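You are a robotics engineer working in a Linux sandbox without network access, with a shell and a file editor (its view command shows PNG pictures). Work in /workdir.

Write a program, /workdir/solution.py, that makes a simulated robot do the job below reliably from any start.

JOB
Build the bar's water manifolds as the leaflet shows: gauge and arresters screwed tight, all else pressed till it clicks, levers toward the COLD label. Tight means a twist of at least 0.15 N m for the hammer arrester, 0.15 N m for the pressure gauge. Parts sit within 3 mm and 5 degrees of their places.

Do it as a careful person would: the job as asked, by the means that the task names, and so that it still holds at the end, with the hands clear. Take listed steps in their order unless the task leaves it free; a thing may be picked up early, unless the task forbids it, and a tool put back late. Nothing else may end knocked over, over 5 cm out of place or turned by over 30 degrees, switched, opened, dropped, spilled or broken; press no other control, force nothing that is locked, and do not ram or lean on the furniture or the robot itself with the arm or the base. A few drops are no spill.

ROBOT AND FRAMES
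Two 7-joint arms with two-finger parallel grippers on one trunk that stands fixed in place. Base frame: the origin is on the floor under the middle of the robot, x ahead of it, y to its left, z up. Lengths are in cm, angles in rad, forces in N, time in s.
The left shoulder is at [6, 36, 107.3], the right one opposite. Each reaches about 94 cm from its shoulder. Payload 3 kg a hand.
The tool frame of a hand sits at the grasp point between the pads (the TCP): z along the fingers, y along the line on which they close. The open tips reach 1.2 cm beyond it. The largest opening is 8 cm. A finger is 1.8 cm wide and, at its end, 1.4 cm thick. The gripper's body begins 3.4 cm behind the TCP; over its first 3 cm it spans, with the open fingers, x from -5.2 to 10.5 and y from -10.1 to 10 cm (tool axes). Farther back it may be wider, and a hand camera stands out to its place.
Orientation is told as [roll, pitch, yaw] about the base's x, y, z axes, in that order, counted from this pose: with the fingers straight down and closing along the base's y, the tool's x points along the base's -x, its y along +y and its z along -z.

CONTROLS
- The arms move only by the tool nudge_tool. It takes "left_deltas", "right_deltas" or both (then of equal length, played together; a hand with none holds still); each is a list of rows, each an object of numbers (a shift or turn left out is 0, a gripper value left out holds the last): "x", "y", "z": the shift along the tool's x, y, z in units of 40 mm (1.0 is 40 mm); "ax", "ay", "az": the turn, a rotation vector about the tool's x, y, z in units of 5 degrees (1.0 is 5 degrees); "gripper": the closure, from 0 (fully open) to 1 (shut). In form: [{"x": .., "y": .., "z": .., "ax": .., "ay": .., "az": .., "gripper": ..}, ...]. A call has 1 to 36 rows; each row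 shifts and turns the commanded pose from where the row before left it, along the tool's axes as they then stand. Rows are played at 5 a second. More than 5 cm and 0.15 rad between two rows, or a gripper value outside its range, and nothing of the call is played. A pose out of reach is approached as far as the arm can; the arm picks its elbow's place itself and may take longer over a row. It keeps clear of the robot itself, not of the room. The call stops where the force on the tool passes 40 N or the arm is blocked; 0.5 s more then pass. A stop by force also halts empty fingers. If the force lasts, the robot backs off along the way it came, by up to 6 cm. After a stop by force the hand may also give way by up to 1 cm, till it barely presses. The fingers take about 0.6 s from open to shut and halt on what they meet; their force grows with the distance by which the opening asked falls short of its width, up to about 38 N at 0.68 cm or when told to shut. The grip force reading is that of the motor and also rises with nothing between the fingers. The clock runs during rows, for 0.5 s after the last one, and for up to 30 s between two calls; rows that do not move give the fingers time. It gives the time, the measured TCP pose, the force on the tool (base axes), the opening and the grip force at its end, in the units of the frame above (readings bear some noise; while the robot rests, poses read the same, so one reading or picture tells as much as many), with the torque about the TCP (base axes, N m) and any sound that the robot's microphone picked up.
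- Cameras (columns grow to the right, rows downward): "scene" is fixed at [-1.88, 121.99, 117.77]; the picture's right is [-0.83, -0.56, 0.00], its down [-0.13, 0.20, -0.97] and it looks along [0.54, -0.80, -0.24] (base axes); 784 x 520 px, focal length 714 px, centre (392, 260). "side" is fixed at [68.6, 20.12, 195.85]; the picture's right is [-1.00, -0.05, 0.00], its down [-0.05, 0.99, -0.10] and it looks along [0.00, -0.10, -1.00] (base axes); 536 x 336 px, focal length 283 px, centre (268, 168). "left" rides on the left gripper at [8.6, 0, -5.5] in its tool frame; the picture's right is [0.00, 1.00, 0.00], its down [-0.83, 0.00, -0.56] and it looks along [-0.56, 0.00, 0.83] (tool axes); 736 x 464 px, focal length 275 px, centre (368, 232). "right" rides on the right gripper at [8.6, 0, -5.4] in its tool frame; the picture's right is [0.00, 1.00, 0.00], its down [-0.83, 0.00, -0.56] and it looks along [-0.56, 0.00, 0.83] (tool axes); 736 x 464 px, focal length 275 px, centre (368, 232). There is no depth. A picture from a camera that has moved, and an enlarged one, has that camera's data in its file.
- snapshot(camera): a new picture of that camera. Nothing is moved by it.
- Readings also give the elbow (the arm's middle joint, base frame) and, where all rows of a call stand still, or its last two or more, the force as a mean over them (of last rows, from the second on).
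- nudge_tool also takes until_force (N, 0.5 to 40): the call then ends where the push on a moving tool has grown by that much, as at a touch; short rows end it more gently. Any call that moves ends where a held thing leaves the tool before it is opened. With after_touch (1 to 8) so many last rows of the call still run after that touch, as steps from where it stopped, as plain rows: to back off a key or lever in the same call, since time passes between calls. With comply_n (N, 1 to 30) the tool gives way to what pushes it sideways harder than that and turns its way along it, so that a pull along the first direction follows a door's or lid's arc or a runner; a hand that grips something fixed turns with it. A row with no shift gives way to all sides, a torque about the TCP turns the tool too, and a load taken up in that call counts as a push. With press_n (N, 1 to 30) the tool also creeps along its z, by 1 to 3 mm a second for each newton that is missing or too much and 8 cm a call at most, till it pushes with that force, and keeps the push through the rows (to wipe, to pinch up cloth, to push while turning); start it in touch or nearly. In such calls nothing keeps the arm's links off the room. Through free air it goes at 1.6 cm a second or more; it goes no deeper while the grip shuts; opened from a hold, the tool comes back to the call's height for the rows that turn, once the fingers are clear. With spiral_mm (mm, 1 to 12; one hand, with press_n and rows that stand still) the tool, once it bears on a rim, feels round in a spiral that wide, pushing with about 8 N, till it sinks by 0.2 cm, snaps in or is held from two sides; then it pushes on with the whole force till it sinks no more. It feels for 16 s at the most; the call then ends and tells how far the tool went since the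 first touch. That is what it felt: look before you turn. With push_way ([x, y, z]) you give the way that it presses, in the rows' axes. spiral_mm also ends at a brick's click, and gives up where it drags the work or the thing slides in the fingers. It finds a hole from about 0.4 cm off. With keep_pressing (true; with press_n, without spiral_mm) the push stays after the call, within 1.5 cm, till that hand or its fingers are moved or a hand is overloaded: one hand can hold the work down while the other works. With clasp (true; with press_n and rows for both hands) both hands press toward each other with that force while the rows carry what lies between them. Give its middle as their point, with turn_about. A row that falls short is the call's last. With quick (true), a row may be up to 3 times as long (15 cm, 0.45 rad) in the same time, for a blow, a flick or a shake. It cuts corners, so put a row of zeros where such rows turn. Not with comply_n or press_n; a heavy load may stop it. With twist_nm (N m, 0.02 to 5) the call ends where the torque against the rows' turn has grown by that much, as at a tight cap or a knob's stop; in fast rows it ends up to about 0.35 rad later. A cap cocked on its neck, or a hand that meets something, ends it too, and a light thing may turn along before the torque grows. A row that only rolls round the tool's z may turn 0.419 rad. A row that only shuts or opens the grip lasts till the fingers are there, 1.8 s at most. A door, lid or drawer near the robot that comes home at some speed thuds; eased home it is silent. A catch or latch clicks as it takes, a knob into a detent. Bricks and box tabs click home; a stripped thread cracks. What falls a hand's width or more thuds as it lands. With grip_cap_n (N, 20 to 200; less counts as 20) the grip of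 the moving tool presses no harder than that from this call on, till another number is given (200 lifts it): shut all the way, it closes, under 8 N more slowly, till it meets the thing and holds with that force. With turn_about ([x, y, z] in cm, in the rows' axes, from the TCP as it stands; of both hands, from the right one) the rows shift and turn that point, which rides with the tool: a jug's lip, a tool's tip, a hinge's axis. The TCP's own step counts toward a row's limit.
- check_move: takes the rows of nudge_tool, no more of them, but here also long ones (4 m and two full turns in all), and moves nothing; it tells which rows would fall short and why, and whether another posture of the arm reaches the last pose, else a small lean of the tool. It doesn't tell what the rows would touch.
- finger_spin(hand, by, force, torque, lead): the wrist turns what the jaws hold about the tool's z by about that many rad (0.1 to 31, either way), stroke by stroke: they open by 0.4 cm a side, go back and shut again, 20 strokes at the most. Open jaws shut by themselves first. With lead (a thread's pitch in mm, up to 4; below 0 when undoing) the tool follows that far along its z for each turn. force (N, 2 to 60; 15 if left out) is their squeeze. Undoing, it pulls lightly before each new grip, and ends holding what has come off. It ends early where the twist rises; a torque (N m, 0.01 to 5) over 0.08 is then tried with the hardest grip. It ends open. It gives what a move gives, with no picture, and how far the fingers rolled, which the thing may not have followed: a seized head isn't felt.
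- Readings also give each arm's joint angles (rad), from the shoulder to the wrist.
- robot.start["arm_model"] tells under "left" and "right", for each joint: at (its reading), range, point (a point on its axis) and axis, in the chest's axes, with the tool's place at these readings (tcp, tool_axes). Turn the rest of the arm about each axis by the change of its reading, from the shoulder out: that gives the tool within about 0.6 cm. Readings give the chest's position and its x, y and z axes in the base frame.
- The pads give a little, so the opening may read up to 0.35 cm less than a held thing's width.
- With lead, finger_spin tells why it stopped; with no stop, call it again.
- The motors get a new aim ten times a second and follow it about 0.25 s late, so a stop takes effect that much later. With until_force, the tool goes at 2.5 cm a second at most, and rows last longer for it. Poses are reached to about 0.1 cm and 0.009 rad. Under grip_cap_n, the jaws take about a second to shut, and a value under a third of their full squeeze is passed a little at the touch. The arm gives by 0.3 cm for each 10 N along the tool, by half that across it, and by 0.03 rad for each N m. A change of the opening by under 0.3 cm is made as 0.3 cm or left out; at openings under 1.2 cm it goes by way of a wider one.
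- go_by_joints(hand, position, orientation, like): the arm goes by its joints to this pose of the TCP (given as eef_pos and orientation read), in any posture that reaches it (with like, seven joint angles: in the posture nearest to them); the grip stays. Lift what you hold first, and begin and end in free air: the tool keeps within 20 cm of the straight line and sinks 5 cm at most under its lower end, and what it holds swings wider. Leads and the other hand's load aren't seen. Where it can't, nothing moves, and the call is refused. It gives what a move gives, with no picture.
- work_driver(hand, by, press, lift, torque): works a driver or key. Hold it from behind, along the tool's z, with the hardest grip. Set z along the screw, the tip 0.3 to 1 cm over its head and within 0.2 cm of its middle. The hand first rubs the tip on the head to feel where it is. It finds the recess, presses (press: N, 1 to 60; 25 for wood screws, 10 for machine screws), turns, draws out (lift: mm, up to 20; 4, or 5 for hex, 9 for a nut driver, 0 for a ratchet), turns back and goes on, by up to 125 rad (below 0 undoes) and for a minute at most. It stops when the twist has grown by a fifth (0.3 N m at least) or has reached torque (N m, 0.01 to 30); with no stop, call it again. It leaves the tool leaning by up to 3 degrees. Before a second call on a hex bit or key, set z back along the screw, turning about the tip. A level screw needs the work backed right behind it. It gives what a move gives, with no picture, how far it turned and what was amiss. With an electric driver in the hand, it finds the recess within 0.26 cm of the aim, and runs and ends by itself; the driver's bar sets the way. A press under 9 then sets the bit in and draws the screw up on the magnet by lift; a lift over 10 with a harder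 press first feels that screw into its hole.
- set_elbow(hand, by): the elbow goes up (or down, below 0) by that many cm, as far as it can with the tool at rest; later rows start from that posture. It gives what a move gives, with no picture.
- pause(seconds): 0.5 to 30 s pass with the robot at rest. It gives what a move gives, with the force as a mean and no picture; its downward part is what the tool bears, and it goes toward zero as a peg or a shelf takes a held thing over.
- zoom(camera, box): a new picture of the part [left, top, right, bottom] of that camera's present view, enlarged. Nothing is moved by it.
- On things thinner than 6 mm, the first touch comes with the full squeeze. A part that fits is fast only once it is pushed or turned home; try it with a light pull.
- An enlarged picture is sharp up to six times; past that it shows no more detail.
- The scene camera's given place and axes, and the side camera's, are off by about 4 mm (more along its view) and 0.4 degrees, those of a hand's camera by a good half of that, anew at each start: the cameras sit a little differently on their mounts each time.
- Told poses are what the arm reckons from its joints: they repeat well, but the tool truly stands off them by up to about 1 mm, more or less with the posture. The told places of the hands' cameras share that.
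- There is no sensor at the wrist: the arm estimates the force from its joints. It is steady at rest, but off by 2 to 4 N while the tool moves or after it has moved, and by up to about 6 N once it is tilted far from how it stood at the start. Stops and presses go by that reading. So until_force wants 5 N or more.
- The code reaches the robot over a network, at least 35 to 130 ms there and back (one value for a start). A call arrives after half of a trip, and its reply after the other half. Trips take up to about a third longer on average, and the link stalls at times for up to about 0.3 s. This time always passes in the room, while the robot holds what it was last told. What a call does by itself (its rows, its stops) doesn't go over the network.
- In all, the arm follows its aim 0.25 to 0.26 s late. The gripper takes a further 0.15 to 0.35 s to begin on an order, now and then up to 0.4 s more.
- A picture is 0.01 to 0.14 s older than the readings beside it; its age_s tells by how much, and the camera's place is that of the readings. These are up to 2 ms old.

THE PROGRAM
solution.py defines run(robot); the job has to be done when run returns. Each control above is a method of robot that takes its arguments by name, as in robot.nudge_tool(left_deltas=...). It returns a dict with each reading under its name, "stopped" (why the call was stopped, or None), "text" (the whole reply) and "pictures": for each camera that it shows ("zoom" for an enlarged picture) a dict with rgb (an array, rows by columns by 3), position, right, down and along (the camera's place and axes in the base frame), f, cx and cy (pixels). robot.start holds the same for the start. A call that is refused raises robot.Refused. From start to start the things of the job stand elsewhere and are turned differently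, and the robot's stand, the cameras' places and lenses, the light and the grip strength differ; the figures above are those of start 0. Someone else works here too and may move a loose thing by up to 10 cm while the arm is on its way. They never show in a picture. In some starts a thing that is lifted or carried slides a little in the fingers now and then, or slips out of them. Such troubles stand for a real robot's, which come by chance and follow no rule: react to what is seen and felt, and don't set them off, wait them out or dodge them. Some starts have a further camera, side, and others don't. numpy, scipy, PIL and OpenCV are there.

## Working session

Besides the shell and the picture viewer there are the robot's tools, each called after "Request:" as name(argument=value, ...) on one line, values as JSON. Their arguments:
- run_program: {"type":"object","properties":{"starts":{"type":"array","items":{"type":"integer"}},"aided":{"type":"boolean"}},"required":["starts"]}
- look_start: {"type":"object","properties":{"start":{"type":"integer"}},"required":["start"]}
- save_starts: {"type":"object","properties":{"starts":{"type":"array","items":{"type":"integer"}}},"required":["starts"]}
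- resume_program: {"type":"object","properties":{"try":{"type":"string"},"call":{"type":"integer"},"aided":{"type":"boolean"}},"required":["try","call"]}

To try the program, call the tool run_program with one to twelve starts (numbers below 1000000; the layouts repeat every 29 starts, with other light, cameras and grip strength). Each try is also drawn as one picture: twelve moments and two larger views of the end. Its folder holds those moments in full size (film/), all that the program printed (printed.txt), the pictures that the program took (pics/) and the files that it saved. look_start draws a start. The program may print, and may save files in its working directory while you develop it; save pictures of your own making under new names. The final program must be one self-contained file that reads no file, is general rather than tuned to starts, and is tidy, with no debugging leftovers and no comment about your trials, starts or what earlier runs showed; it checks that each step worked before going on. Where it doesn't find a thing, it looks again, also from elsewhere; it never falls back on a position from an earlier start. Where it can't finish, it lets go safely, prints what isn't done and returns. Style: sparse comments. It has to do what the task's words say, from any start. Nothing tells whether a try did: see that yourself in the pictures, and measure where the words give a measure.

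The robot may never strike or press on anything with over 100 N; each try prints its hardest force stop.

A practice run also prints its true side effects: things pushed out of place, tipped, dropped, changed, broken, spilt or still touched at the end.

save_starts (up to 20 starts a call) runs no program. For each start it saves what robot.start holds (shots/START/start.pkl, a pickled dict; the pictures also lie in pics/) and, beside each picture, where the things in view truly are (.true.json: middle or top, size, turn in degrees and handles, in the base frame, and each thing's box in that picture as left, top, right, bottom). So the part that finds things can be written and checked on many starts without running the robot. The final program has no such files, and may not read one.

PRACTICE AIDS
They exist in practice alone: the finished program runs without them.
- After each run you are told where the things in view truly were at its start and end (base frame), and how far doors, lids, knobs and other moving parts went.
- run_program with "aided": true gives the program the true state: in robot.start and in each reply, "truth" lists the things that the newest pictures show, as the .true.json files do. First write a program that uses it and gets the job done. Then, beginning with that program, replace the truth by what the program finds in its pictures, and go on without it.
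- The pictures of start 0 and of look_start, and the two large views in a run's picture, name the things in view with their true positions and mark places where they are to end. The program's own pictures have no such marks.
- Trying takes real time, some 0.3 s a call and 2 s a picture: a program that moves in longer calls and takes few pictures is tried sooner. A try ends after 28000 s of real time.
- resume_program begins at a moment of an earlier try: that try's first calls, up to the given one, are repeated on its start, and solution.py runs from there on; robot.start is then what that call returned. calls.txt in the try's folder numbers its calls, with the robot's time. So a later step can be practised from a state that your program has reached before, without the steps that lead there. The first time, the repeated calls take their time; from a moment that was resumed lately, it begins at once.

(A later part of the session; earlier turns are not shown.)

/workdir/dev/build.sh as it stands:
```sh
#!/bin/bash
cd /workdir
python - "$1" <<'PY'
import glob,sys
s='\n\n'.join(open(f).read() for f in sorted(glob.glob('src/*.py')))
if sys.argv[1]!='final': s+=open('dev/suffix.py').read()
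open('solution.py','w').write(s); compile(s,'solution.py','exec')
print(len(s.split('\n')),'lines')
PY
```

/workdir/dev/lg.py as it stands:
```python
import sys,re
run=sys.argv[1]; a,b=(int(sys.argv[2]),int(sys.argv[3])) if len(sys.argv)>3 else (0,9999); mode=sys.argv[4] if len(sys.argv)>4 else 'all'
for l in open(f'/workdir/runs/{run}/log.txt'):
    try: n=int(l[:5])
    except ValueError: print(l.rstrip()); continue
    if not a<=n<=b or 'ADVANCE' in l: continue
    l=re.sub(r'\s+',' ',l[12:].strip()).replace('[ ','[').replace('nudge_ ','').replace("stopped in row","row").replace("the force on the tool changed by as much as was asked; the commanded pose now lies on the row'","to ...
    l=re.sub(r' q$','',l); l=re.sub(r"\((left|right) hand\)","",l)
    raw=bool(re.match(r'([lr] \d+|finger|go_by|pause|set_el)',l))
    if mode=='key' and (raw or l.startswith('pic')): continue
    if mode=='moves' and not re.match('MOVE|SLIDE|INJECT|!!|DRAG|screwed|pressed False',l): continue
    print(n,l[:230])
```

View /tmp/a.png

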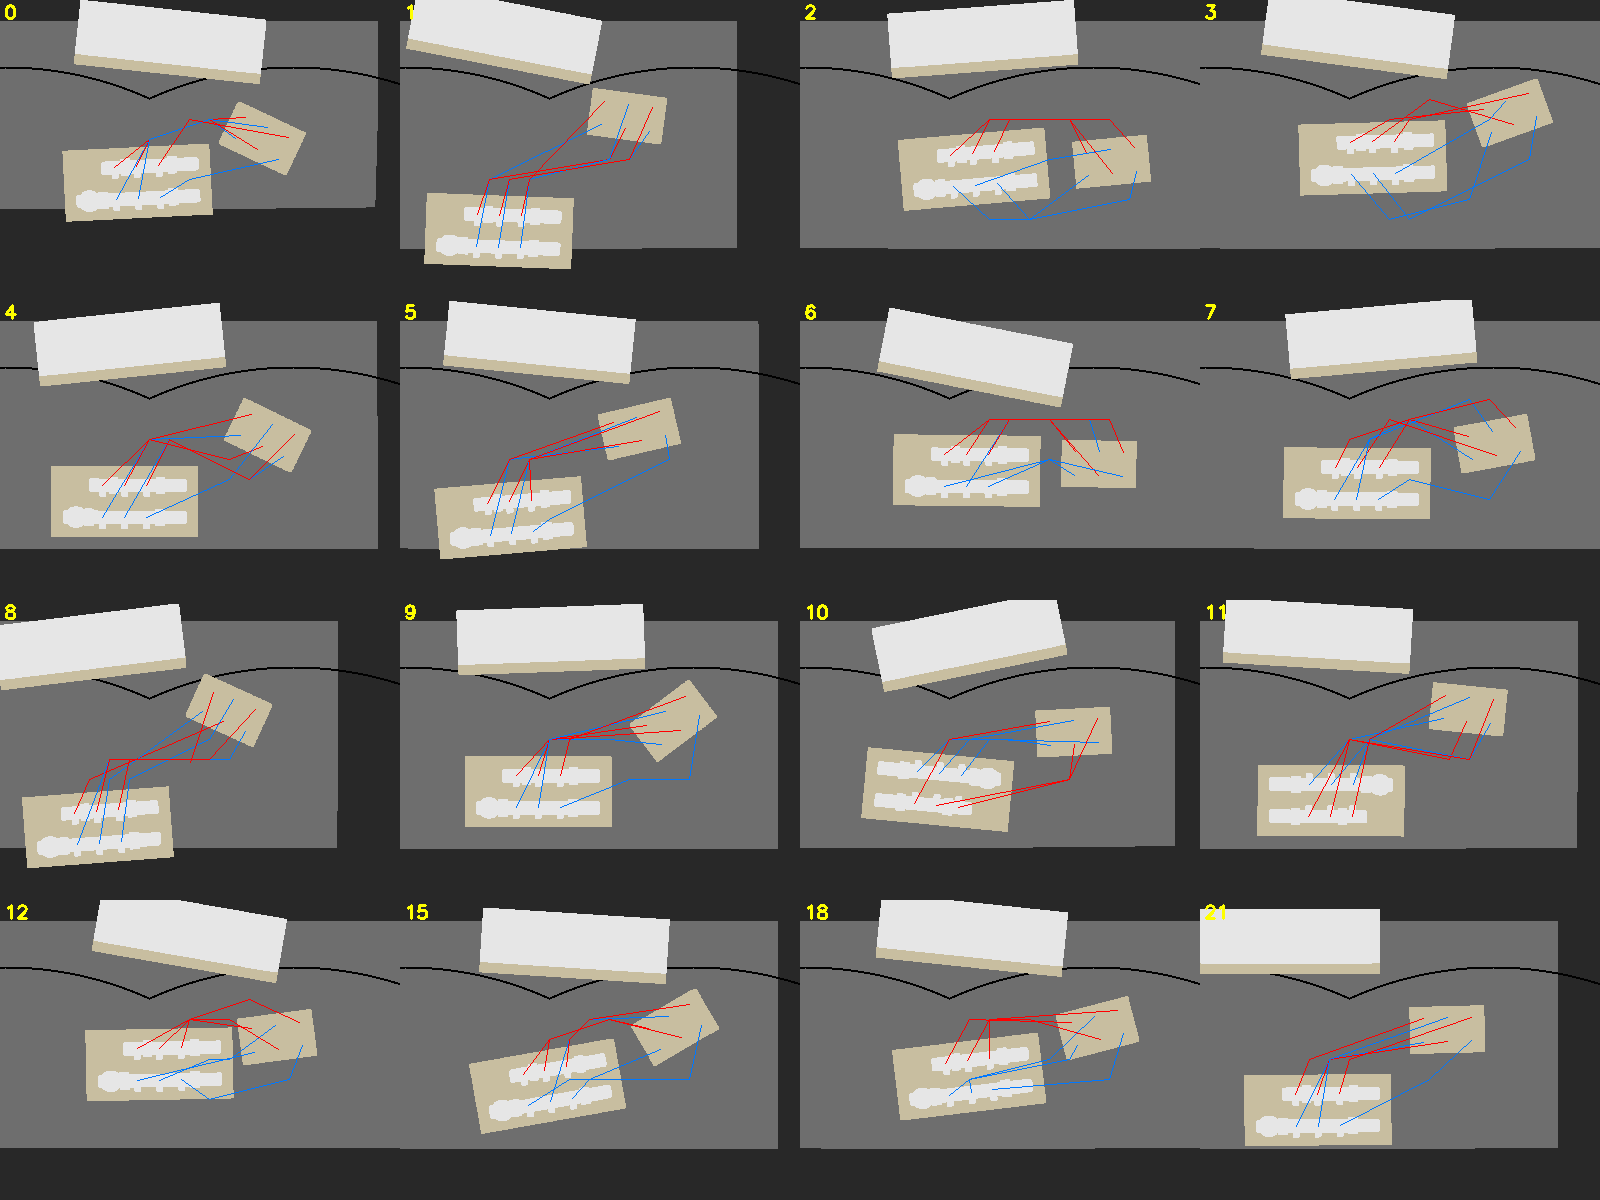

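```bash
cd /workdir; for r in 061_start1019 062_start1036; do echo $r; tail -75 runs/$r/calls.txt | awk '{printf "%s:%s:%s ",$1,$2,substr($4,1,5)}'; echo; ls runs/$r/pics | grep png | tail -32 | tr '\n' ' '; echo; done; cat dev/suffix.py | head -70; cat dev/resume.txt dev/inject_off.txt
```

```text
061_start1019
534:1214.4:nudge 535:1215.6:nudge 536:1215.6:snaps 537:1219.5:nudge 538:1219.5:snaps 539:1225.5:nudge 540:1227.7:nudge 541:1229.9:nudge 542:1232.0:nudge 543:1234.0:nudge 544:1234.1:snaps 545:1236.1:nudge 546:1238.1:nudge 547:1240.0:nudge 548:1241.8:nudge 549:1241.8:snaps 550:1246.0:nudge 551:1246.0:snaps 552:1248.0:nudge 553:1250.3:nudge 554:1251.5:nudge 555:1252.2:nudge 556:1253.0:nudge 557:1258.8:nudge 558:1259.8:nudge 559:1259.9:snaps 560:1261.6:nudge 561:1265.6:nudge 562:1267.3:nudge 563:1269.1:nudge 564:1270.5:nudge 565:1271.7:nudge 566:1276.1:nudge 567:1277.6:nudge 568:1277.7:snaps 569:1279.6:nudge 570:1282.0:nudge 571:1283.1:nudge 572:1283.9:nudge 573:1284.7:nudge 574:1289.3:nudge 575:1290.3:nudge 576:1290.3:snaps 577:1292.1:nudge 578:1296.0:nudge 579:1297.8:nudge 580:1299.5:nudge 581:1301.3:nudge 582:1302.9:nudge 583:1304.0:nudge 584:1308.2:nudge 585:1308.2:snaps 586:1310.9:nudge 587:1313.3:nudge 588:1314.4:nudge 589:1315.2:nudge 590:1315.9:nudge 591:1321.4:nudge 592:1322.3:nudge 593:1322.4:snaps 594:1324.0:nudge 595:1327.8:nudge 596:1329.6:nudge 597:1331.4:nudge 598:1333.1:nudge 599:1334.7:nudge 600:1335.9:nudge 601:1338.0:nudge 602:1339.2:nudge 603:1341.3:nudge 604:1342.6:nudge 605:1344.6:nudge 606:1345.8:nudge 607:1346.7:nudge 608:1351.2:nudge 
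384_left.png 393_left.png 405_left.png 415_left.png 422_left.png 431_left.png 442_left.png 451_left.png 463_left.png 471_left.png 481_left.png 488_left.png 498_left.png 508_left.png 515_left.png 523_left.png 534_right.png 542_right.png 552_right.png 560_right.png 571_right.png 581_left.png 584_left.png 586_left.png 592_right.png 598_right.png 600_right.png 608_right.png 617_right.png 625_right.png 635_right.png 643_right.png 
062_start1036
612:1361.7:nudge 613:1366.7:nudge 614:1367.7:nudge 615:1367.8:snaps 616:1369.4:nudge 617:1373.6:nudge 618:1375.4:nudge 619:1377.2:nudge 620:1378.9:nudge 621:1380.3:nudge 622:1381.5:nudge 623:1389.8:nudge 624:1391.3:nudge 625:1391.4:snaps 626:1393.4:nudge 627:1395.8:nudge 628:1397.1:nudge 629:1397.9:nudge 630:1398.7:nudge 631:1404.0:nudge 632:1405.0:nudge 633:1405.1:snaps 634:1406.7:nudge 635:1410.7:nudge 636:1412.5:nudge 637:1414.3:nudge 638:1416.1:nudge 639:1417.5:nudge 640:1418.7:nudge 641:1427.2:nudge 642:1428.8:nudge 643:1428.8:snaps 644:1430.3:nudge 645:1432.7:nudge 646:1433.9:nudge 647:1434.6:nudge 648:1435.4:nudge 649:1440.3:nudge 650:1441.3:nudge 651:1441.4:snaps 652:1443.2:nudge 653:1445.1:nudge 654:1445.9:nudge 655:1447.0:nudge 656:1450.6:nudge 657:1452.4:nudge 658:1454.2:nudge 659:1456.0:nudge 660:1457.5:nudge 661:1458.7:nudge 662:1463.2:nudge 663:1463.3:snaps 664:1464.8:nudge 665:1467.1:nudge 666:1468.3:nudge 667:1469.1:nudge 668:1469.9:nudge 669:1475.0:nudge 670:1476.0:nudge 671:1476.0:snaps 672:1477.8:nudge 673:1481.8:nudge 674:1483.5:nudge 675:1485.3:nudge 676:1487.1:nudge 677:1488.7:nudge 678:1489.9:nudge 679:1493.0:nudge 680:1494.2:nudge 681:1497.1:nudge 682:1498.3:nudge 683:1501.3:nudge 684:1502.5:nudge 685:1503.5:nudge 686:1508.1:nudge 
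470_left.png 482_left.png 494_left.png 502_left.png 512_left.png 519_left.png 526_left.png 535_left.png 543_left.png 551_left.png 561_left.png 563_left.png 571_left.png 578_left.png 589_left.png 596_left.png 604_left.png 615_right.png 623_right.png 633_right.png 644_left.png 646_left.png 649_left.png 655_left.png 661_right.png 669_right.png 680_right.png 688_right.png 698_right.png 706_right.png 719_right.png 727_right.png 


import os, pickle, time, traceback
np.set_printoptions(precision=2, suppress=True, linewidth=200)
_log = open('log.txt', 'w', buffering=1)
_S = {'n': 0, 'clock': 0, 'truth': None, 'pics': 0}
_print = print
def L(*a): _print('%4d %6.1f' % (_S['n'], _S['clock']), *a, file=_log)
def print(*a):
    if isinstance(a[0], Exception) and not isinstance(a[0], Trouble): L(traceback.format_exc()); _print(traceback.format_exc()[-600:])
    L('!!', *a); _S['prints'] = _S.get('prints', 0) + 1
    if _S['prints'] < 10 and not (_INJ and 'slipped' in str(a)) or 'Not done' in str(a) or 'built' in str(a): _print('%d:' % _S['n'], *a)
def _eul(T): return Rotation.from_matrix(T[:3, :3]).as_euler('xyz', degrees=True)
class _Proxy:
    def __init__(s, r): s._r = r; s.start = r.start; s.Refused = r.Refused
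    def __getattr__(s, name):
        def f(**k):
            r = _inject(s._r, k) if name == 'nudge_tool' and _S.get('doom') else None
            if r is None: r = getattr(s._r, name)(**k)
            _S['n'] += 1; _S['clock'] = r.get('clock', _S['clock'])
            if 'truth' in r: _S['truth'] = r['truth']
            if name == 'snapshot': _S['pics'] += 1; L('    pic', _S['pics'], k['camera']); return r
            h = k.get('hand') or ('left' if 'left_deltas' in k else 'right')
            o = {a: (np.round(b, 2).tolist() if a == 'push_way' else b) for a, b in k.items() if 'deltas' not in a and a != 'hand'}
            rows = k.get(h + '_deltas', [])
            L('     ', name[:6], h[0], len(rows), o or '', r[h + '_eef_pos'], 'F', r[h + '_force'], 'w', r[h + '_width'],
              'q', np.array(r[h + '_joint angles']) if len(rows) > 8 or name == 'set_elbow' else '', 'HEARD ' + str(r['heard']) if 'heard' in r else '',
              {a: r[a] for a in r if a.startswith(('fingers', 'strokes', 'the '))} or '', 'STOP ' + r['stopped'][:150] if r['stopped'] else '')
            return r
        return f
_INJ = eval(open('/workdir/dev/inject.txt').read()) if os.path.exists('/workdir/dev/inject.txt') else {}
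def _inject(r, k):
    hand, t = _S['doom']; rows = k.get(hand.name + '_deltas')
    if not hand.load or len(k) > 1: _S['doom'] = None; return
    if not rows: return
    i = int(t / 0.2)
    if i >= len(rows): _S['doom'] = hand, max(0, t - 0.2 * len(rows) - 0.5); return
    _S['doom'] = None; rows = [dict(x) for x in rows[:i + 3]]; rows[i]['gripper'] = max(0, 1 - (hand.girth + 0.9) / 8)
    r.nudge_tool(**{hand.name + '_deltas': rows + [{'x': 0.0}]}); _S['n'] += 1
    out = dict(r.nudge_tool(**{hand.name + '_deltas': [{'gripper': 1.0}]})); out['stopped'] = 'the held thing left the tool (injected)'
    L('INJECT', hand.load.kind, out[hand.name + '_eef_pos']); return out
def _doom(s, r, c, m):
    rng = _S.setdefault('rng', np.random.default_rng(int(abs(s.board.T[0, 3]) * 1000)))
    if m.goal is not None and m.part.family in _INJ and rng.random() < _INJ[m.part.family] and _S.get('dooms', 0) < _INJ.get('most', 8):
        _S['doom'] = m.hand, rng.uniform(*_INJ.get('time', (0.6, 8))); _S['dooms'] = _S.get('dooms', 0) + 1
def _wrap(cls, name, before=None, after=None):
    old = getattr(cls, name)
    def f(self, *a, **k):
        c = before(self, *a, **k) if before else None
        r = old(self, *a, **k)
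        if after: after(self, r, c, *a, **k)
        return r
    setattr(cls, name, f)
def _lean(T): return np.arccos(np.clip(-T[2, 2], -1, 1)) / DEG
def _state(self, step):
    done = {k: [i for i, s in enumerate(SEATS[k]) if not any(s is o for o in v)] for k, v in self.open.items()}
    pickle.dump(dict(things=[(t.kind, t.T, t in self.lost) for t in self.things], done=done, strays=[t in self.strays for t in self.things], area=np.packbits(self.area),
                     hands=[(h.mount, h.camera, h.shoulder) for h in self.hands]), open('state_%d.pkl' % _S['n'], 'wb'))
    L('ADVANCE', step[0], 'cpu %.0f' % time.process_time())
_wrap(Job, 'advance', _state)
_wrap(Job, 'perform', lambda s, m: L('MOVE', m.hand.name, m.part.kind, m.part.middle(), '->', m.goal[:3, 3], 'lean %.0f>%.0f skew %.0f cost %.1f' % (
    _lean(m.grasp), _lean(m.goal @ inv(m.held)), m.grip.skew / DEG, m.cost)))
_wrap(Job, 'take', None, _doom)
_wrap(Job, 'press_on_top', lambda *a: L('   ON TOP'))
_wrap(Job, 'slide', lambda s, m: L('SLIDE', m.hand.name, m.part.kind, m.part.middle(), 'by', (m.goal - m.part.T)[:2, 3], 'w %.1f lean %.0f' % (m.grip.width, _lean(m.grasp))))
_wrap(Job, 'drag', lambda s, v: L('DRAG', v))
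_wrap(Job, 'lower', None, lambda s, r, c, *a: L('   lower: height %.2f' % r))
_wrap(Job, 'enter', None, lambda s, r, c, h, g: L('   entered: height %.2f' % s.height(h, r), 'off', (h.pose @ h.held)[:2, 3] - r[:2, 3]))
_wrap(Job, 'press', None, lambda s, r, c, h, g: L('   pressed', 'snap' in h.heard, 'height %.2f' % s.height(h, g)))
_wrap(Job, 'screw', None, lambda s, r, c, h: L('   screwed', r, 'height %.2f' % ((h.pose @ h.held)[2, 3] - 80.4)))
/workdir/runs/053_start140/state_71.pkl
dict(manifold=.35,arrester=.35,gauge=.35,valve=.25,stub=.4,most=12)
```

```bash
cd /workdir; ls dev/inject.txt 2>/dev/null; dev/build.sh
```

```text
2228 lines
```

Request:
run_program(starts=[1019,1036])

```text
start 1019: the program ran to its end; ended at 926 s after 392 calls; force stops 0; side effects: wm cold can on the floor; picture: runs/063_start1019/film.png
truly, at the start (base frame, cm): manifold board middle [69.8, 4.3, 75.3], turned -90.0 degrees; hot manifold middle [82.0, 44.4, 75.8], turned 92.0 degrees; hot valve middle [57.8, 28.0, 75.1], turned 50.0 degrees; pipe stub middle [81.7, -25.3, 79.0], turned -116.0 degrees; hot valve middle [66.4, 48.0, 75.1], turned 67.0 degrees; pipe stub middle [73.7, -28.1, 79.0], turned -116.0 degrees; hot valve middle [72.7, 37.0, 75.1], turned -97.0 degrees; pipe stub middle [76.5, -36.1, 79.0], turned -116.0 degrees; hammer arrester middle [50.0, -14.5, 75.3], turned -115.0 degrees; cold manifold middle [51.7, 7.5, 77.3], turned -100.0 degrees; cold valve middle [76.9, 28.2, 75.1], turned 83.0 degrees; pipe stub middle [76.3, -22.7, 79.0], turned -116.0 degrees; cold valve middle [52.0, 44.1, 75.1], turned 26.0 degrees; pipe stub middle [79.1, -30.7, 79.0], turned -116.0 degrees; cold valve middle [52.5, 35.8, 75.1], turned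 75.0 degrees; pipe stub middle [71.1, -33.5, 79.0], turned -116.0 degrees
truly, at the end (base frame, cm): manifold board middle [62.5, 2.4, 75.3], turned -90.0 degrees; hot manifold middle [66.5, -0.9, 79.1], turned -90.0 degrees; hot valve middle [57.8, 28.0, 75.1], turned 50.0 degrees; pipe stub middle [81.7, -25.3, 79.0], turned -116.0 degrees; hot valve middle [66.4, 48.0, 75.1], turned 67.0 degrees; pipe stub middle [73.7, -28.1, 79.0], turned -116.0 degrees; hot valve middle [72.7, 37.0, 75.1], turned -97.0 degrees; pipe stub middle [76.5, -36.1, 79.0], turned -116.0 degrees; hammer arrester middle [58.5, -9.8, 84.5], turned -72.0 degrees; cold manifold middle [58.5, 2.4, 79.1], turned -90.0 degrees; cold valve middle [76.9, 28.2, 75.1], turned 83.0 degrees; pipe stub middle [76.3, -22.7, 79.0], turned -116.0 degrees; cold valve middle [52.0, 44.1, 75.1], turned 26.0 degrees; pipe stub middle [79.1, -30.7, 79.0], turned -116.0 degrees; cold valve middle [52.5, 35.8, 75.1], turned 75.0 degrees; pipe stub middle [71.1, -33.5, 79.0], turned -116.0 degrees
180: the gauge does not sit in the right hand as it should
237: the arrester slipped out of the right hand
260: the arrester slipped out of the right hand
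305: the arrester is nowhere to be seen
346: the arrester is nowhere to be seen
387: the arrester is nowhere to be seen
392: Not done: 1 x arrester not fitted; 3 x cold valve not fitted; 3 x cold stub not fitted; 3 x hot valve not fitted; 3 x hot stub not fitted
calls 392 clock 926 real 598 cpu 71

start 1036: the program ran to its end; ended at 1567 s after 726 calls; force stops 1, the hardest at 56 N; side effects: none; picture: runs/063_start1036/film.png
truly, at the start (base frame, cm): manifold board middle [71.6, 10.1, 75.3], turned -89.0 degrees; hot manifold middle [85.8, 13.4, 75.8], turned 91.0 degrees; hot valve middle [57.8, 32.4, 75.1], turned -99.0 degrees; pipe stub middle [80.5, -18.2, 79.0], turned -88.0 degrees; hot valve middle [63.1, 40.5, 75.2], turned -160.0 degrees; pipe stub middle [74.7, -24.4, 79.0], turned -88.0 degrees; hot valve middle [68.9, 53.9, 75.1], turned 171.0 degrees; pipe stub middle [80.9, -30.2, 79.0], turned -88.0 degrees; hammer arrester middle [62.7, -11.9, 75.3], turned 10.0 degrees; cold manifold middle [54.4, 7.9, 77.3], turned 101.0 degrees; cold valve middle [87.2, 44.7, 75.1], turned 79.0 degrees; pipe stub middle [74.5, -18.4, 79.0], turned -88.0 degrees; cold valve middle [68.6, 39.4, 75.2], turned -28.0 degrees; pipe stub middle [80.7, -24.2, 79.0], turned -88.0 degrees; cold valve middle [60.4, 50.4, 75.1], turned -54.0 degrees; pipe stub middle [74.9, -30.4, 79.0], turned -88.0 degrees
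truly, at the end (base frame, cm): manifold board middle [57.7, 8.5, 75.3], turned -84.0 degrees; hot manifold middle [62.0, 5.7, 79.1], turned -84.0 degrees; hot valve middle [60.5, 14.3, 83.4], turned -85.0 degrees; pipe stub middle [61.1, 14.4, 88.6], turned -84.0 degrees; hot valve middle [61.6, 3.4, 83.4], turned -83.0 degrees; pipe stub middle [61.6, 8.9, 88.6], turned -84.0 degrees; hot valve middle [61.0, 8.8, 83.4], turned -84.0 degrees; pipe stub middle [62.2, 3.5, 88.6], turned -84.0 degrees; hammer arrester middle [54.9, -4.0, 84.5], turned -65.0 degrees; cold manifold middle [53.7, 8.1, 79.1], turned -84.0 degrees; cold valve middle [52.5, 13.5, 83.4], turned -84.0 degrees; pipe stub middle [53.1, 13.6, 88.6], turned -84.0 degrees; cold valve middle [53.6, 2.6, 83.4], turned -84.0 degrees; pipe stub middle [53.7, 8.1, 88.6], turned -84.0 degrees; cold valve middle [53.1, 8.0, 83.4], turned -85.0 degrees; pipe stub middle [54.3, 2.6, 88.6], turned -84.0 degrees
57: the hot manifold does not sit in the left hand as it should
59: the hot manifold does not sit in the left hand as it should
61: the hot manifold does not sit in the left hand as it should
63: the hot manifold does not sit in the left hand as it should
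99: the cold manifold has to go the other way round
138: the hot manifold slipped out of the left hand
492: the cold valve slipped out of the left hand
537: the cold valve has been moved
726: Both manifolds are built.
calls 726 clock 1568 real 1101 cpu 65
```

```bash
cd /workdir; python dev/lg.py 063_start1019 222 275 all | cut -c1-190; echo; grep -n "STOP" runs/063_start1036/log.txt | grep -v "twist\|touch\|grown" | cut -c1-260
```

```text
222 r 13 {uf: 6} [58.49, -9.67, 87.79] F [0.9, 1.1, 0.1] w 2.52 q [0.23 0.4 0.23 2.08 -0.14 0.68 -0.48] STOP row 7 : touchs line, as far along as t
222 lower: height 0.78
222 entered: height 0.78 off [0.08 -0.04]
223 finger r 0 {'by': 31, 'force': 25, 'torque': 0.3, 'lead': 1.75} [58.54, -9.67, 87.22] F [0.0, 0.8, -0.5] w 3.92 q {'fingers rolled': 18.675, 'strokes': 7}
224 finger r 0 {'by': 31, 'force': 25, 'torque': 0.3, 'lead': 1.75} [58.5, -9.73, 86.96] F [-0.2, 0.3, 0.1] w 3.95 q {'fingers rolled': 6.353, 'strokes': 6} STOP the twist at the wrist rose 
224 screwed True height -0.05
225 r 1 [58.5, -9.73, 86.96] F [-0.2, 0.4, 0.1] w 5.45
226 r 3 [58.53, -9.8, 91.41] F [0.6, 0.2, -0.1] w 5.45
226 MOVE right arrester [60.41 -32.34 75.28] -> [64. -42. 74.] lean 42>48 skew 0 cost 3.2
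227 r 8 [58.99, -18.48, 91.74] F [0.5, 0.7, -0.6] w 7.95
228 r 8 [59.47, -27.21, 91.69] F [-1.5, 0.7, -0.5] w 7.95
229 r 8 [59.91, -34.73, 91.77] F [-0.3, 0.1, -0.5] w 7.95
230 r 11 [59.9, -34.82, 80.62] F [0.1, -0.3, -1.1] w 7.95 q [0.12 0.52 -0.27 2.17 1.28 0.91 0.63]
231 pic 43 right
231 locate arrester [1.05] [60.39 -32.29 75.28] moved [0. 0.05 0. ] 0.3
232 r 4 [59.84, -34.63, 79.81] F [0.2, 0.8, -0.3] w 4.05
233 r 9 {uf: 9} [59.87, -34.64, 75.78] F [-0.1, -1.6, -0.9] w 4.05 q [0.1 0.63 -0.23 2.12 1.36 0.88 0.55]
234 r 1 [59.86, -34.64, 75.78] F [0.0, -1.7, -1.0] w 2.48
235 r 1 [59.8, -34.62, 76.49] F [-0.5, -0.2, -2.5] w 2.48
236 r 1 [59.82, -34.65, 77.31] F [-1.2, -0.8, -2.5] w 2.48
237 r 8 [60.04, -35.02, 80.69] F [-0.6, -1.7, -1.3] w 0.0 q STOP row 4 : the held thing left the tool; the commanded pose is now the measured one
237 !! the arrester slipped out of the right hand
238 r 3 [60.0, -35.02, 85.18] F [0.7, -0.3, -2.2] w 0.0
239 r 7 [60.79, -34.65, 87.81] F [-0.2, -0.2, 0.1] w 7.97
240 r 7 [61.98, -34.23, 87.77] F [0.2, 0.0, -0.8] w 7.97
241 r 7 [63.11, -33.83, 88.07] F [0.9, -0.3, -0.9] w 7.97
242 r 7 [64.17, -33.44, 89.04] F [1.2, -0.9, -2.2] w 7.97
243 r 7 [65.34, -32.88, 90.13] F [0.1, 0.6, -1.5] w 7.97
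244 r 7 [66.32, -32.67, 90.96] F [-0.5, 0.1, -2.0] w 7.97
245 pic 44 right
246 r 18 [57.45, -37.68, 91.02] F [0.0, 1.1, -1.7] w 7.97 q [0.21 0.15 -0.24 2.34 0.06 0.65 -1.12]
247 pic 45 right
248 r 14 [55.07, -29.59, 91.01] F [0.6, 0.3, -1.0] w 7.97 q [0.41 0.1 -0.28 2.41 0.05 0.63 0.62]
249 pic 46 right
249 locate arrester [1.1, 1.22, 0.26, 1.26, 1.23, 1.25, 1.24] [59.78 -33.28 75.28] moved [0.15 -0.83 -0.08] 9.2
249 MOVE right arrester [59.78 -33.28 75.28] -> [64. -42. 74.] lean 30>60 skew 0 cost 4.0
250 r 6 [56.72, -31.87, 87.13] F [0.6, 1.2, -0.8] w 7.97
251 r 6 [58.2, -34.19, 86.51] F [0.0, 0.4, -1.0] w 7.97
252 r 5 [59.14, -35.67, 86.44] F [-0.1, 0.3, -1.6] w 7.97
253 r 6 [59.2, -35.68, 80.73] F [-0.3, 0.5, -0.8] w 7.97
254 pic 47 right
254 locate arrester [0.98] [59.76 -33.16 75.28] moved [-0.02 0.12 0. ] 0.0
255 r 4 [59.24, -35.6, 79.62] F [-0.3, 0.8, -1.1] w 3.98
256 r 9 {uf: 9} [59.18, -35.6, 75.68] F [-0.3, -0.7, -1.3] w 3.98 q [-0.17 0.58 0.11 2.18 1.04 0.53 -2.36]
257 r 1 [59.17, -35.55, 75.68] F [-0.6, -1.3, -1.6] w 2.48
258 r 1 [59.15, -35.54, 76.36] F [0.0, -0.9, -2.7] w 2.48
259 r 1 [59.17, -35.51, 77.2] F [-0.3, -0.3, -2.7] w 2.48
260 r 7 [60.83, -37.88, 82.28] F [-1.0, -0.5, -1.8] w 0.0 q STOP row 7 : the held thing left the tool; the commanded pose is now the measured one
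260 !! the arrester slipped out of the right hand
261 r 3 [60.88, -37.83, 86.73] F [-0.6, -0.4, -0.8] w 0.0
262 r 7 [62.57, -37.51, 88.12] F [-0.4, -0.6, -2.3] w 7.95 q HEARD thud, thud, thud
263 r 6 [64.63, -36.94, 88.89] F [0.5, -0.3, -0.8] w 7.95
264 r 6 [66.74, -36.49, 89.98] F [0.2, 0.1, -1.2] w 7.95
265 r 6 [68.4, -36.09, 91.01] F [0.1, 1.5, -0.9] w 7.95
266 pic 48 right
267 r 18 [59.41, -41.17, 90.97] F [0.1, 0.6, -1.0] w 7.95 q [0.15 0.21 -0.24 2.26 0.09 0.68 -1.2 ]
268 pic 49 right
269 r 18 [59.33, -30.85, 91.03] F [0.5, 1.0, -1.7] w 7.95 q [0.55 0.22 -0.45 2.27 0.15 0.68 1.03]
270 pic 50 right
270 locate arrester [0.0] LOST [62.37 -36.07 76. ] moved [0. 0. 0.] 0.0
271 r 11 [61.99, -64.02, 106.92] F [-0.3, 1.0, -0.3] w 7.95 q [0.08 0.28 -0.61 1.76 0.18 1.15 -0.58]
272 l 22 [67.39, 4.92, 90.96] F [-0.4, 1.2, -0.1] w 7.97 q [0.29 0.61 0.21 1.63 -0.15 0.92 -2.05]
273 pic 51 left
274 l 14 [58.96, 7.46, 91.14] F [-0.3, 1.1, -0.5] w 7.97 q [0.5 0.36 -0.01 2.02 0.01 0.75 -0.56]
275 pic 52 left

82:  65  127.7       nudge_ l 2  [62.38, 67.4, 79.03] F [1.0, 2.0, 0.8] w 1.57 q    STOP stopped in row 2 (left hand): the force on the tool passed its limit at 56 N (the readings are from after the stop); the commanded pose is now the mea
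83:  66  128.8       nudge_ l 13 {'until_force': 6} [62.36, 67.4, 79.03] F [1.5, 1.7, -1.8] w 1.57 q [-0.25  0.69 -0.24  1.92 -0.84  0.43 -1.23]   STOP stopped in row 2 (left hand): the force on the tool changed by as much as was asked; the commanded pose now 
115:  90  165.8       nudge_ l 10 {'until_force': 6} [67.47, 10.09, 81.34] F [0.3, -0.8, -2.3] w 1.57 q [ 0.27  0.71  0.14  1.74 -0.14  0.7   0.49]   STOP stopped in row 9 (left hand): the force on the tool changed by as much as was asked; the commanded pose n
135: 105  187.2       nudge_ l 7 {'until_force': 5} [75.95, 46.01, 79.28] F [0.9, 1.1, -2.1] w 1.57 q    STOP stopped in row 7 (left hand): the force on the tool changed by as much as was asked; the commanded pose now lies on the row's line, as far along as th
160: 122  214.0       nudge_ l 10 {'until_force': 6} [67.61, 10.05, 81.24] F [0.8, 0.5, -1.1] w 1.57 q [ 0.11  0.74  0.32  1.71 -0.33  0.74 -2.54]   STOP stopped in row 9 (left hand): the force on the tool changed by as much as was asked; the commanded pose no
182: 138  245.7       nudge_ l 36  [79.37, 44.87, 84.01] F [-0.3, 0.4, 1.6] w 0.0 q [-0.02  0.87 -0.14  1.35  0.13  0.92 -0.52]   STOP stopped in row 17 (left hand): the held thing left the tool; the commanded pose is now the measured one
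213: 160  284.6       nudge_ l 10 {'until_force': 6} [75.56, 4.57, 81.22] F [-0.1, 0.6, -1.9] w 1.57 q [ 0.17  1.07  0.41  1.14 -0.42  1.02 -2.53]   STOP stopped in row 9 (left hand): the force on the tool changed by as much as was asked; the commanded pose no
238: 178  316.9       nudge_ r 7 {'until_force': 5} [56.11, -22.06, 76.94] F [-0.1, -0.4, -0.7] w 4.44 q    STOP stopped in row 7 (right hand): the force on the tool changed by as much as was asked; the commanded pose now lies on the row's line, as far along a
258: 193  337.8       nudge_ r 7 {'until_force': 5} [62.71, -36.07, 75.39] F [-2.1, -0.8, 0.6] w 2.5 q    STOP stopped in row 6 (right hand): the force on the tool changed by as much as was asked; the commanded pose now lies on the row's line, as far along as 
294: 218  385.8       nudge_ r 13 {'until_force': 6} [52.51, 20.36, 84.02] F [0.0, -1.2, -2.1] w 4.6 q [ 0.79  0.85  0.12  1.4  -0.12  0.91 -0.73]   STOP stopped in row 7 (right hand): the force on the tool changed by as much as was asked; the commanded pose n
323: 240  535.0       nudge_ r 7 {'until_force': 5} [66.32, -36.38, 78.6] F [1.4, -1.3, 2.1] w 2.5 q    STOP stopped in row 6 (right hand): the force on the tool changed by as much as was asked; the commanded pose now lies on the row's line, as far along as t
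350: 259  562.2       nudge_ r 13 {'until_force': 6} [55.04, -3.9, 87.7] F [-0.7, 0.1, 0.3] w 2.55 q [ 0.34  0.4   0.24  2.09 -0.15  0.67 -0.41]   STOP stopped in row 8 (right hand): the force on the tool changed by as much as was asked; the commanded pose now
379: 280  701.4       nudge_ r 6 {'until_force': 5} [64.23, -38.29, 80.53] F [0.7, -2.4, 3.6] w 2.49 q    STOP stopped in row 4 (right hand): the force on the tool changed by as much as was asked; the commanded pose now lies on the row's line, as far along as 
401: 296  724.9       nudge_ r 13 {'until_force': 6} [62.95, -3.17, 87.69] F [-1.1, 0.6, 0.2] w 2.53 q [ 0.58  0.56 -0.07  1.79  0.04  0.79  0.12]   STOP stopped in row 7 (right hand): the force on the tool changed by as much as was asked; the commanded pose n
427: 315  871.8       nudge_ l 7 {'until_force': 5} [58.7, 50.13, 80.27] F [2.0, -0.1, -0.4] w 2.38 q    STOP stopped in row 6 (left hand): the force on the tool changed by as much as was asked; the commanded pose now lies on the row's line, as far along as th
450: 332  900.1       nudge_ l 17 {'until_force': 6} [53.56, 8.01, 86.95] F [1.0, 0.2, -1.7] w 2.5 q [ 0.62  0.33 -0.08  2.22  0.04  0.6   1.13]   STOP stopped in row 10 (left hand): the force on the tool changed by as much as was asked; the commanded pose now
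479: 354  937.2       nudge_ l 6 {'until_force': 5} [58.26, 54.46, 80.51] F [0.2, 1.1, 0.4] w 2.42 q    STOP stopped in row 6 (left hand): the force on the tool changed by as much as was asked; the commanded pose now lies on the row's line, as far along as th
504: 373  970.8       nudge_ l 17 {'until_force': 6} [62.14, 3.42, 87.68] F [0.6, 1.2, -0.1] w 2.5 q [ 0.6   0.55 -0.08  1.82  0.07  0.78  0.58]   STOP stopped in row 6 (left hand): the force on the tool changed by as much as was asked; the commanded pose now 
535: 397 1011.9       nudge_ l 6 {'until_force': 5} [62.62, 48.37, 80.3] F [1.4, -0.2, -0.9] w 2.38 q    STOP stopped in row 6 (left hand): the force on the tool changed by as much as was asked; the commanded pose now lies on the row's line, as far along as th
560: 416 1044.0       nudge_ l 17 {'until_force': 6} [61.6, 8.93, 87.02] F [0.9, 1.2, -2.0] w 2.5 q [ 0.4   0.48  0.06  1.96 -0.04  0.71  0.06]   STOP stopped in row 10 (left hand): the force on the tool changed by as much as was asked; the commanded pose now 
584: 433 1072.9       nudge_ l 7 {'until_force': 5} [54.96, 33.43, 75.41] F [0.3, 1.7, 1.1] w 2.38 q    STOP stopped in row 6 (left hand): the force on the tool changed by as much as was asked; the commanded pose now lies on the row's line, as far along as th
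612: 456 1109.2       nudge_ l 6 {'until_force': 5} [56.67, 36.02, 80.32] F [2.0, 1.7, 0.1] w 2.38 q    STOP stopped in row 6 (left hand): the force on the tool changed by as much as was asked; the commanded pose now lies on the row's line, as far along as th
638: 476 1140.8       nudge_ l 17 {'until_force': 6} [61.1, 14.4, 87.06] F [1.5, 0.1, 0.3] w 2.5 q [ 0.38  0.41 -0.01  2.06  0.01  0.67  0.99]   STOP stopped in row 10 (left hand): the force on the tool changed by as much as was asked; the commanded pose now l
687: 513 1202.3       nudge_ l 7 {'until_force': 5} [60.27, 40.48, 80.27] F [-0.1, -1.3, -0.4] w 2.38 q    STOP stopped in row 6 (left hand): the force on the tool changed by as much as was asked; the commanded pose now lies on the row's line, as far along as 
708: 528 1225.4       nudge_ l 17 {'until_force': 6} [54.24, 2.57, 87.67] F [1.4, 1.7, -1.1] w 2.5 q [ 0.23  0.42  0.38  2.08 -0.24  0.69  0.34]   STOP stopped in row 7 (left hand): the force on the tool changed by as much as was asked; the commanded pose now 
742: 551 1266.0       nudge_ l 7 {'until_force': 5} [74.98, 39.07, 75.74] F [-0.7, 0.8, 0.0] w 2.38 q    STOP stopped in row 7 (left hand): the force on the tool changed by as much as was asked; the commanded pose now lies on the row's line, as far along as th
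766: 570 1295.2       nudge_ l 7 {'until_force': 5} [62.4, 40.47, 80.27] F [-0.4, 0.5, 0.1] w 2.38 q    STOP stopped in row 7 (left hand): the force on the tool changed by as much as was asked; the commanded pose now lies on the row's line, as far along as th
791: 589 1324.5       nudge_ l 17 {'until_force': 6} [53.12, 13.57, 87.08] F [1.0, 0.5, -0.1] w 2.5 q [ 0.53  0.26 -0.09  2.32  0.04  0.56 -0.  ]   STOP stopped in row 10 (left hand): the force on the tool changed by as much as was asked; the commanded pose no
817: 607 1359.1       nudge_ r 18 {'until_force': 6} [53.04, 13.54, 92.13] F [0.0, 1.0, 0.7] w 1.84 q [ 0.58  0.59  0.27  1.65 -0.18  0.93  0.3 ]   STOP stopped in row 18 (right hand): the force on the tool changed by as much as was asked; the commanded pose n
843: 625 1389.6       nudge_ r 18 {'until_force': 6} [60.97, 14.47, 93.96] F [-0.4, 0.7, 0.4] w 1.78 q [ 0.42  0.81  0.47  1.28 -0.38  1.12 -1.54]   STOP stopped in row 7 (right hand): the force on the tool changed by as much as was asked; the commanded pose n
847: 628 1395.2       nudge_ r 16 {'until_force': 6} [60.86, 14.58, 92.19] F [-0.2, 0.7, 0.4] w 1.78 q [ 0.43  0.83  0.46  1.28 -0.38  1.11 -1.53]   STOP stopped in row 15 (right hand): the force on the tool changed by as much as was asked; the commanded pose 
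873: 646 1428.4       nudge_ r 18 {'until_force': 6} [61.64, 8.94, 92.19] F [-0.6, 0.6, 1.6] w 1.77 q [ 0.66  0.67  0.03  1.48 -0.02  0.99  0.85]   STOP stopped in row 16 (right hand): the force on the tool changed by as much as was asked; the commanded pose n
899: 664 1461.8       nudge_ r 18 {'until_force': 6} [53.77, 8.04, 94.0] F [0.3, 1.4, -0.2] w 1.77 q [ 0.23  0.51  0.58  1.8  -0.34  0.92 -2.04]   STOP stopped in row 7 (right hand): the force on the tool changed by as much as was asked; the commanded pose now
903: 667 1465.4       nudge_ r 17 {'until_force': 6} [53.58, 8.19, 93.99] F [0.3, 1.0, -1.2] w 1.77 q [ 0.23  0.52  0.58  1.8  -0.33  0.92 -2.03]   STOP stopped in row 6 (right hand): the force on the tool changed by as much as was asked; the commanded pose no
907: 670 1469.1       nudge_ r 17 {'until_force': 6} [53.72, 8.42, 93.98] F [-0.1, 0.7, -0.7] w 1.77 q [ 0.24  0.52  0.58  1.79 -0.34  0.92 -2.02]   STOP stopped in row 6 (right hand): the force on the tool changed by as much as was asked; the commanded pose n
911: 673 1472.8       nudge_ r 17 {'until_force': 6} [53.81, 8.11, 94.01] F [-0.6, 0.9, -1.2] w 1.77 q [ 0.23  0.52  0.58  1.8  -0.34  0.92 -2.02]   STOP stopped in row 5 (right hand): the force on the tool changed by as much as was asked; the commanded pose n
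915: 676 1476.4       nudge_ r 17 {'until_force': 6} [53.47, 8.38, 94.01] F [0.5, 0.5, -1.1] w 1.77 q [ 0.24  0.52  0.58  1.8  -0.34  0.92 -2.02]   STOP stopped in row 5 (right hand): the force on the tool changed by as much as was asked; the commanded pose no
919: 679 1480.0       nudge_ r 17 {'until_force': 6} [53.87, 8.32, 94.01] F [0.6, 0.4, -0.5] w 1.77 q [ 0.23  0.53  0.58  1.78 -0.33  0.93 -2.03]   STOP stopped in row 6 (right hand): the force on the tool changed by as much as was asked; the commanded pose no
923: 682 1486.0       nudge_ r 17 {'until_force': 6} [53.62, 8.08, 92.1] F [-0.5, -0.1, 0.2] w 1.77 q [ 0.24  0.54  0.57  1.81 -0.36  0.88 -2.02]   STOP stopped in row 17 (right hand): the force on the tool changed by as much as was asked; the commanded pose n
949: 700 1521.5       nudge_ r 18 {'until_force': 6} [54.22, 2.72, 92.18] F [-0.8, 1.1, 0.9] w 1.84 q [0.67 0.39 0.   1.94 0.   0.82 1.63]   STOP stopped in row 16 (right hand): the force on the tool changed by as much as was asked; the commanded pose now lies
974: 717 1552.0       nudge_ r 18 {'until_force': 6} [62.31, 3.5, 92.21] F [-0.4, -0.7, 0.8] w 1.84 q [ 0.52  0.58  0.11  1.63 -0.08  0.93  0.56]   STOP stopped in row 17 (right hand): the force on the tool changed by as much as was asked; the commanded pose n
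```

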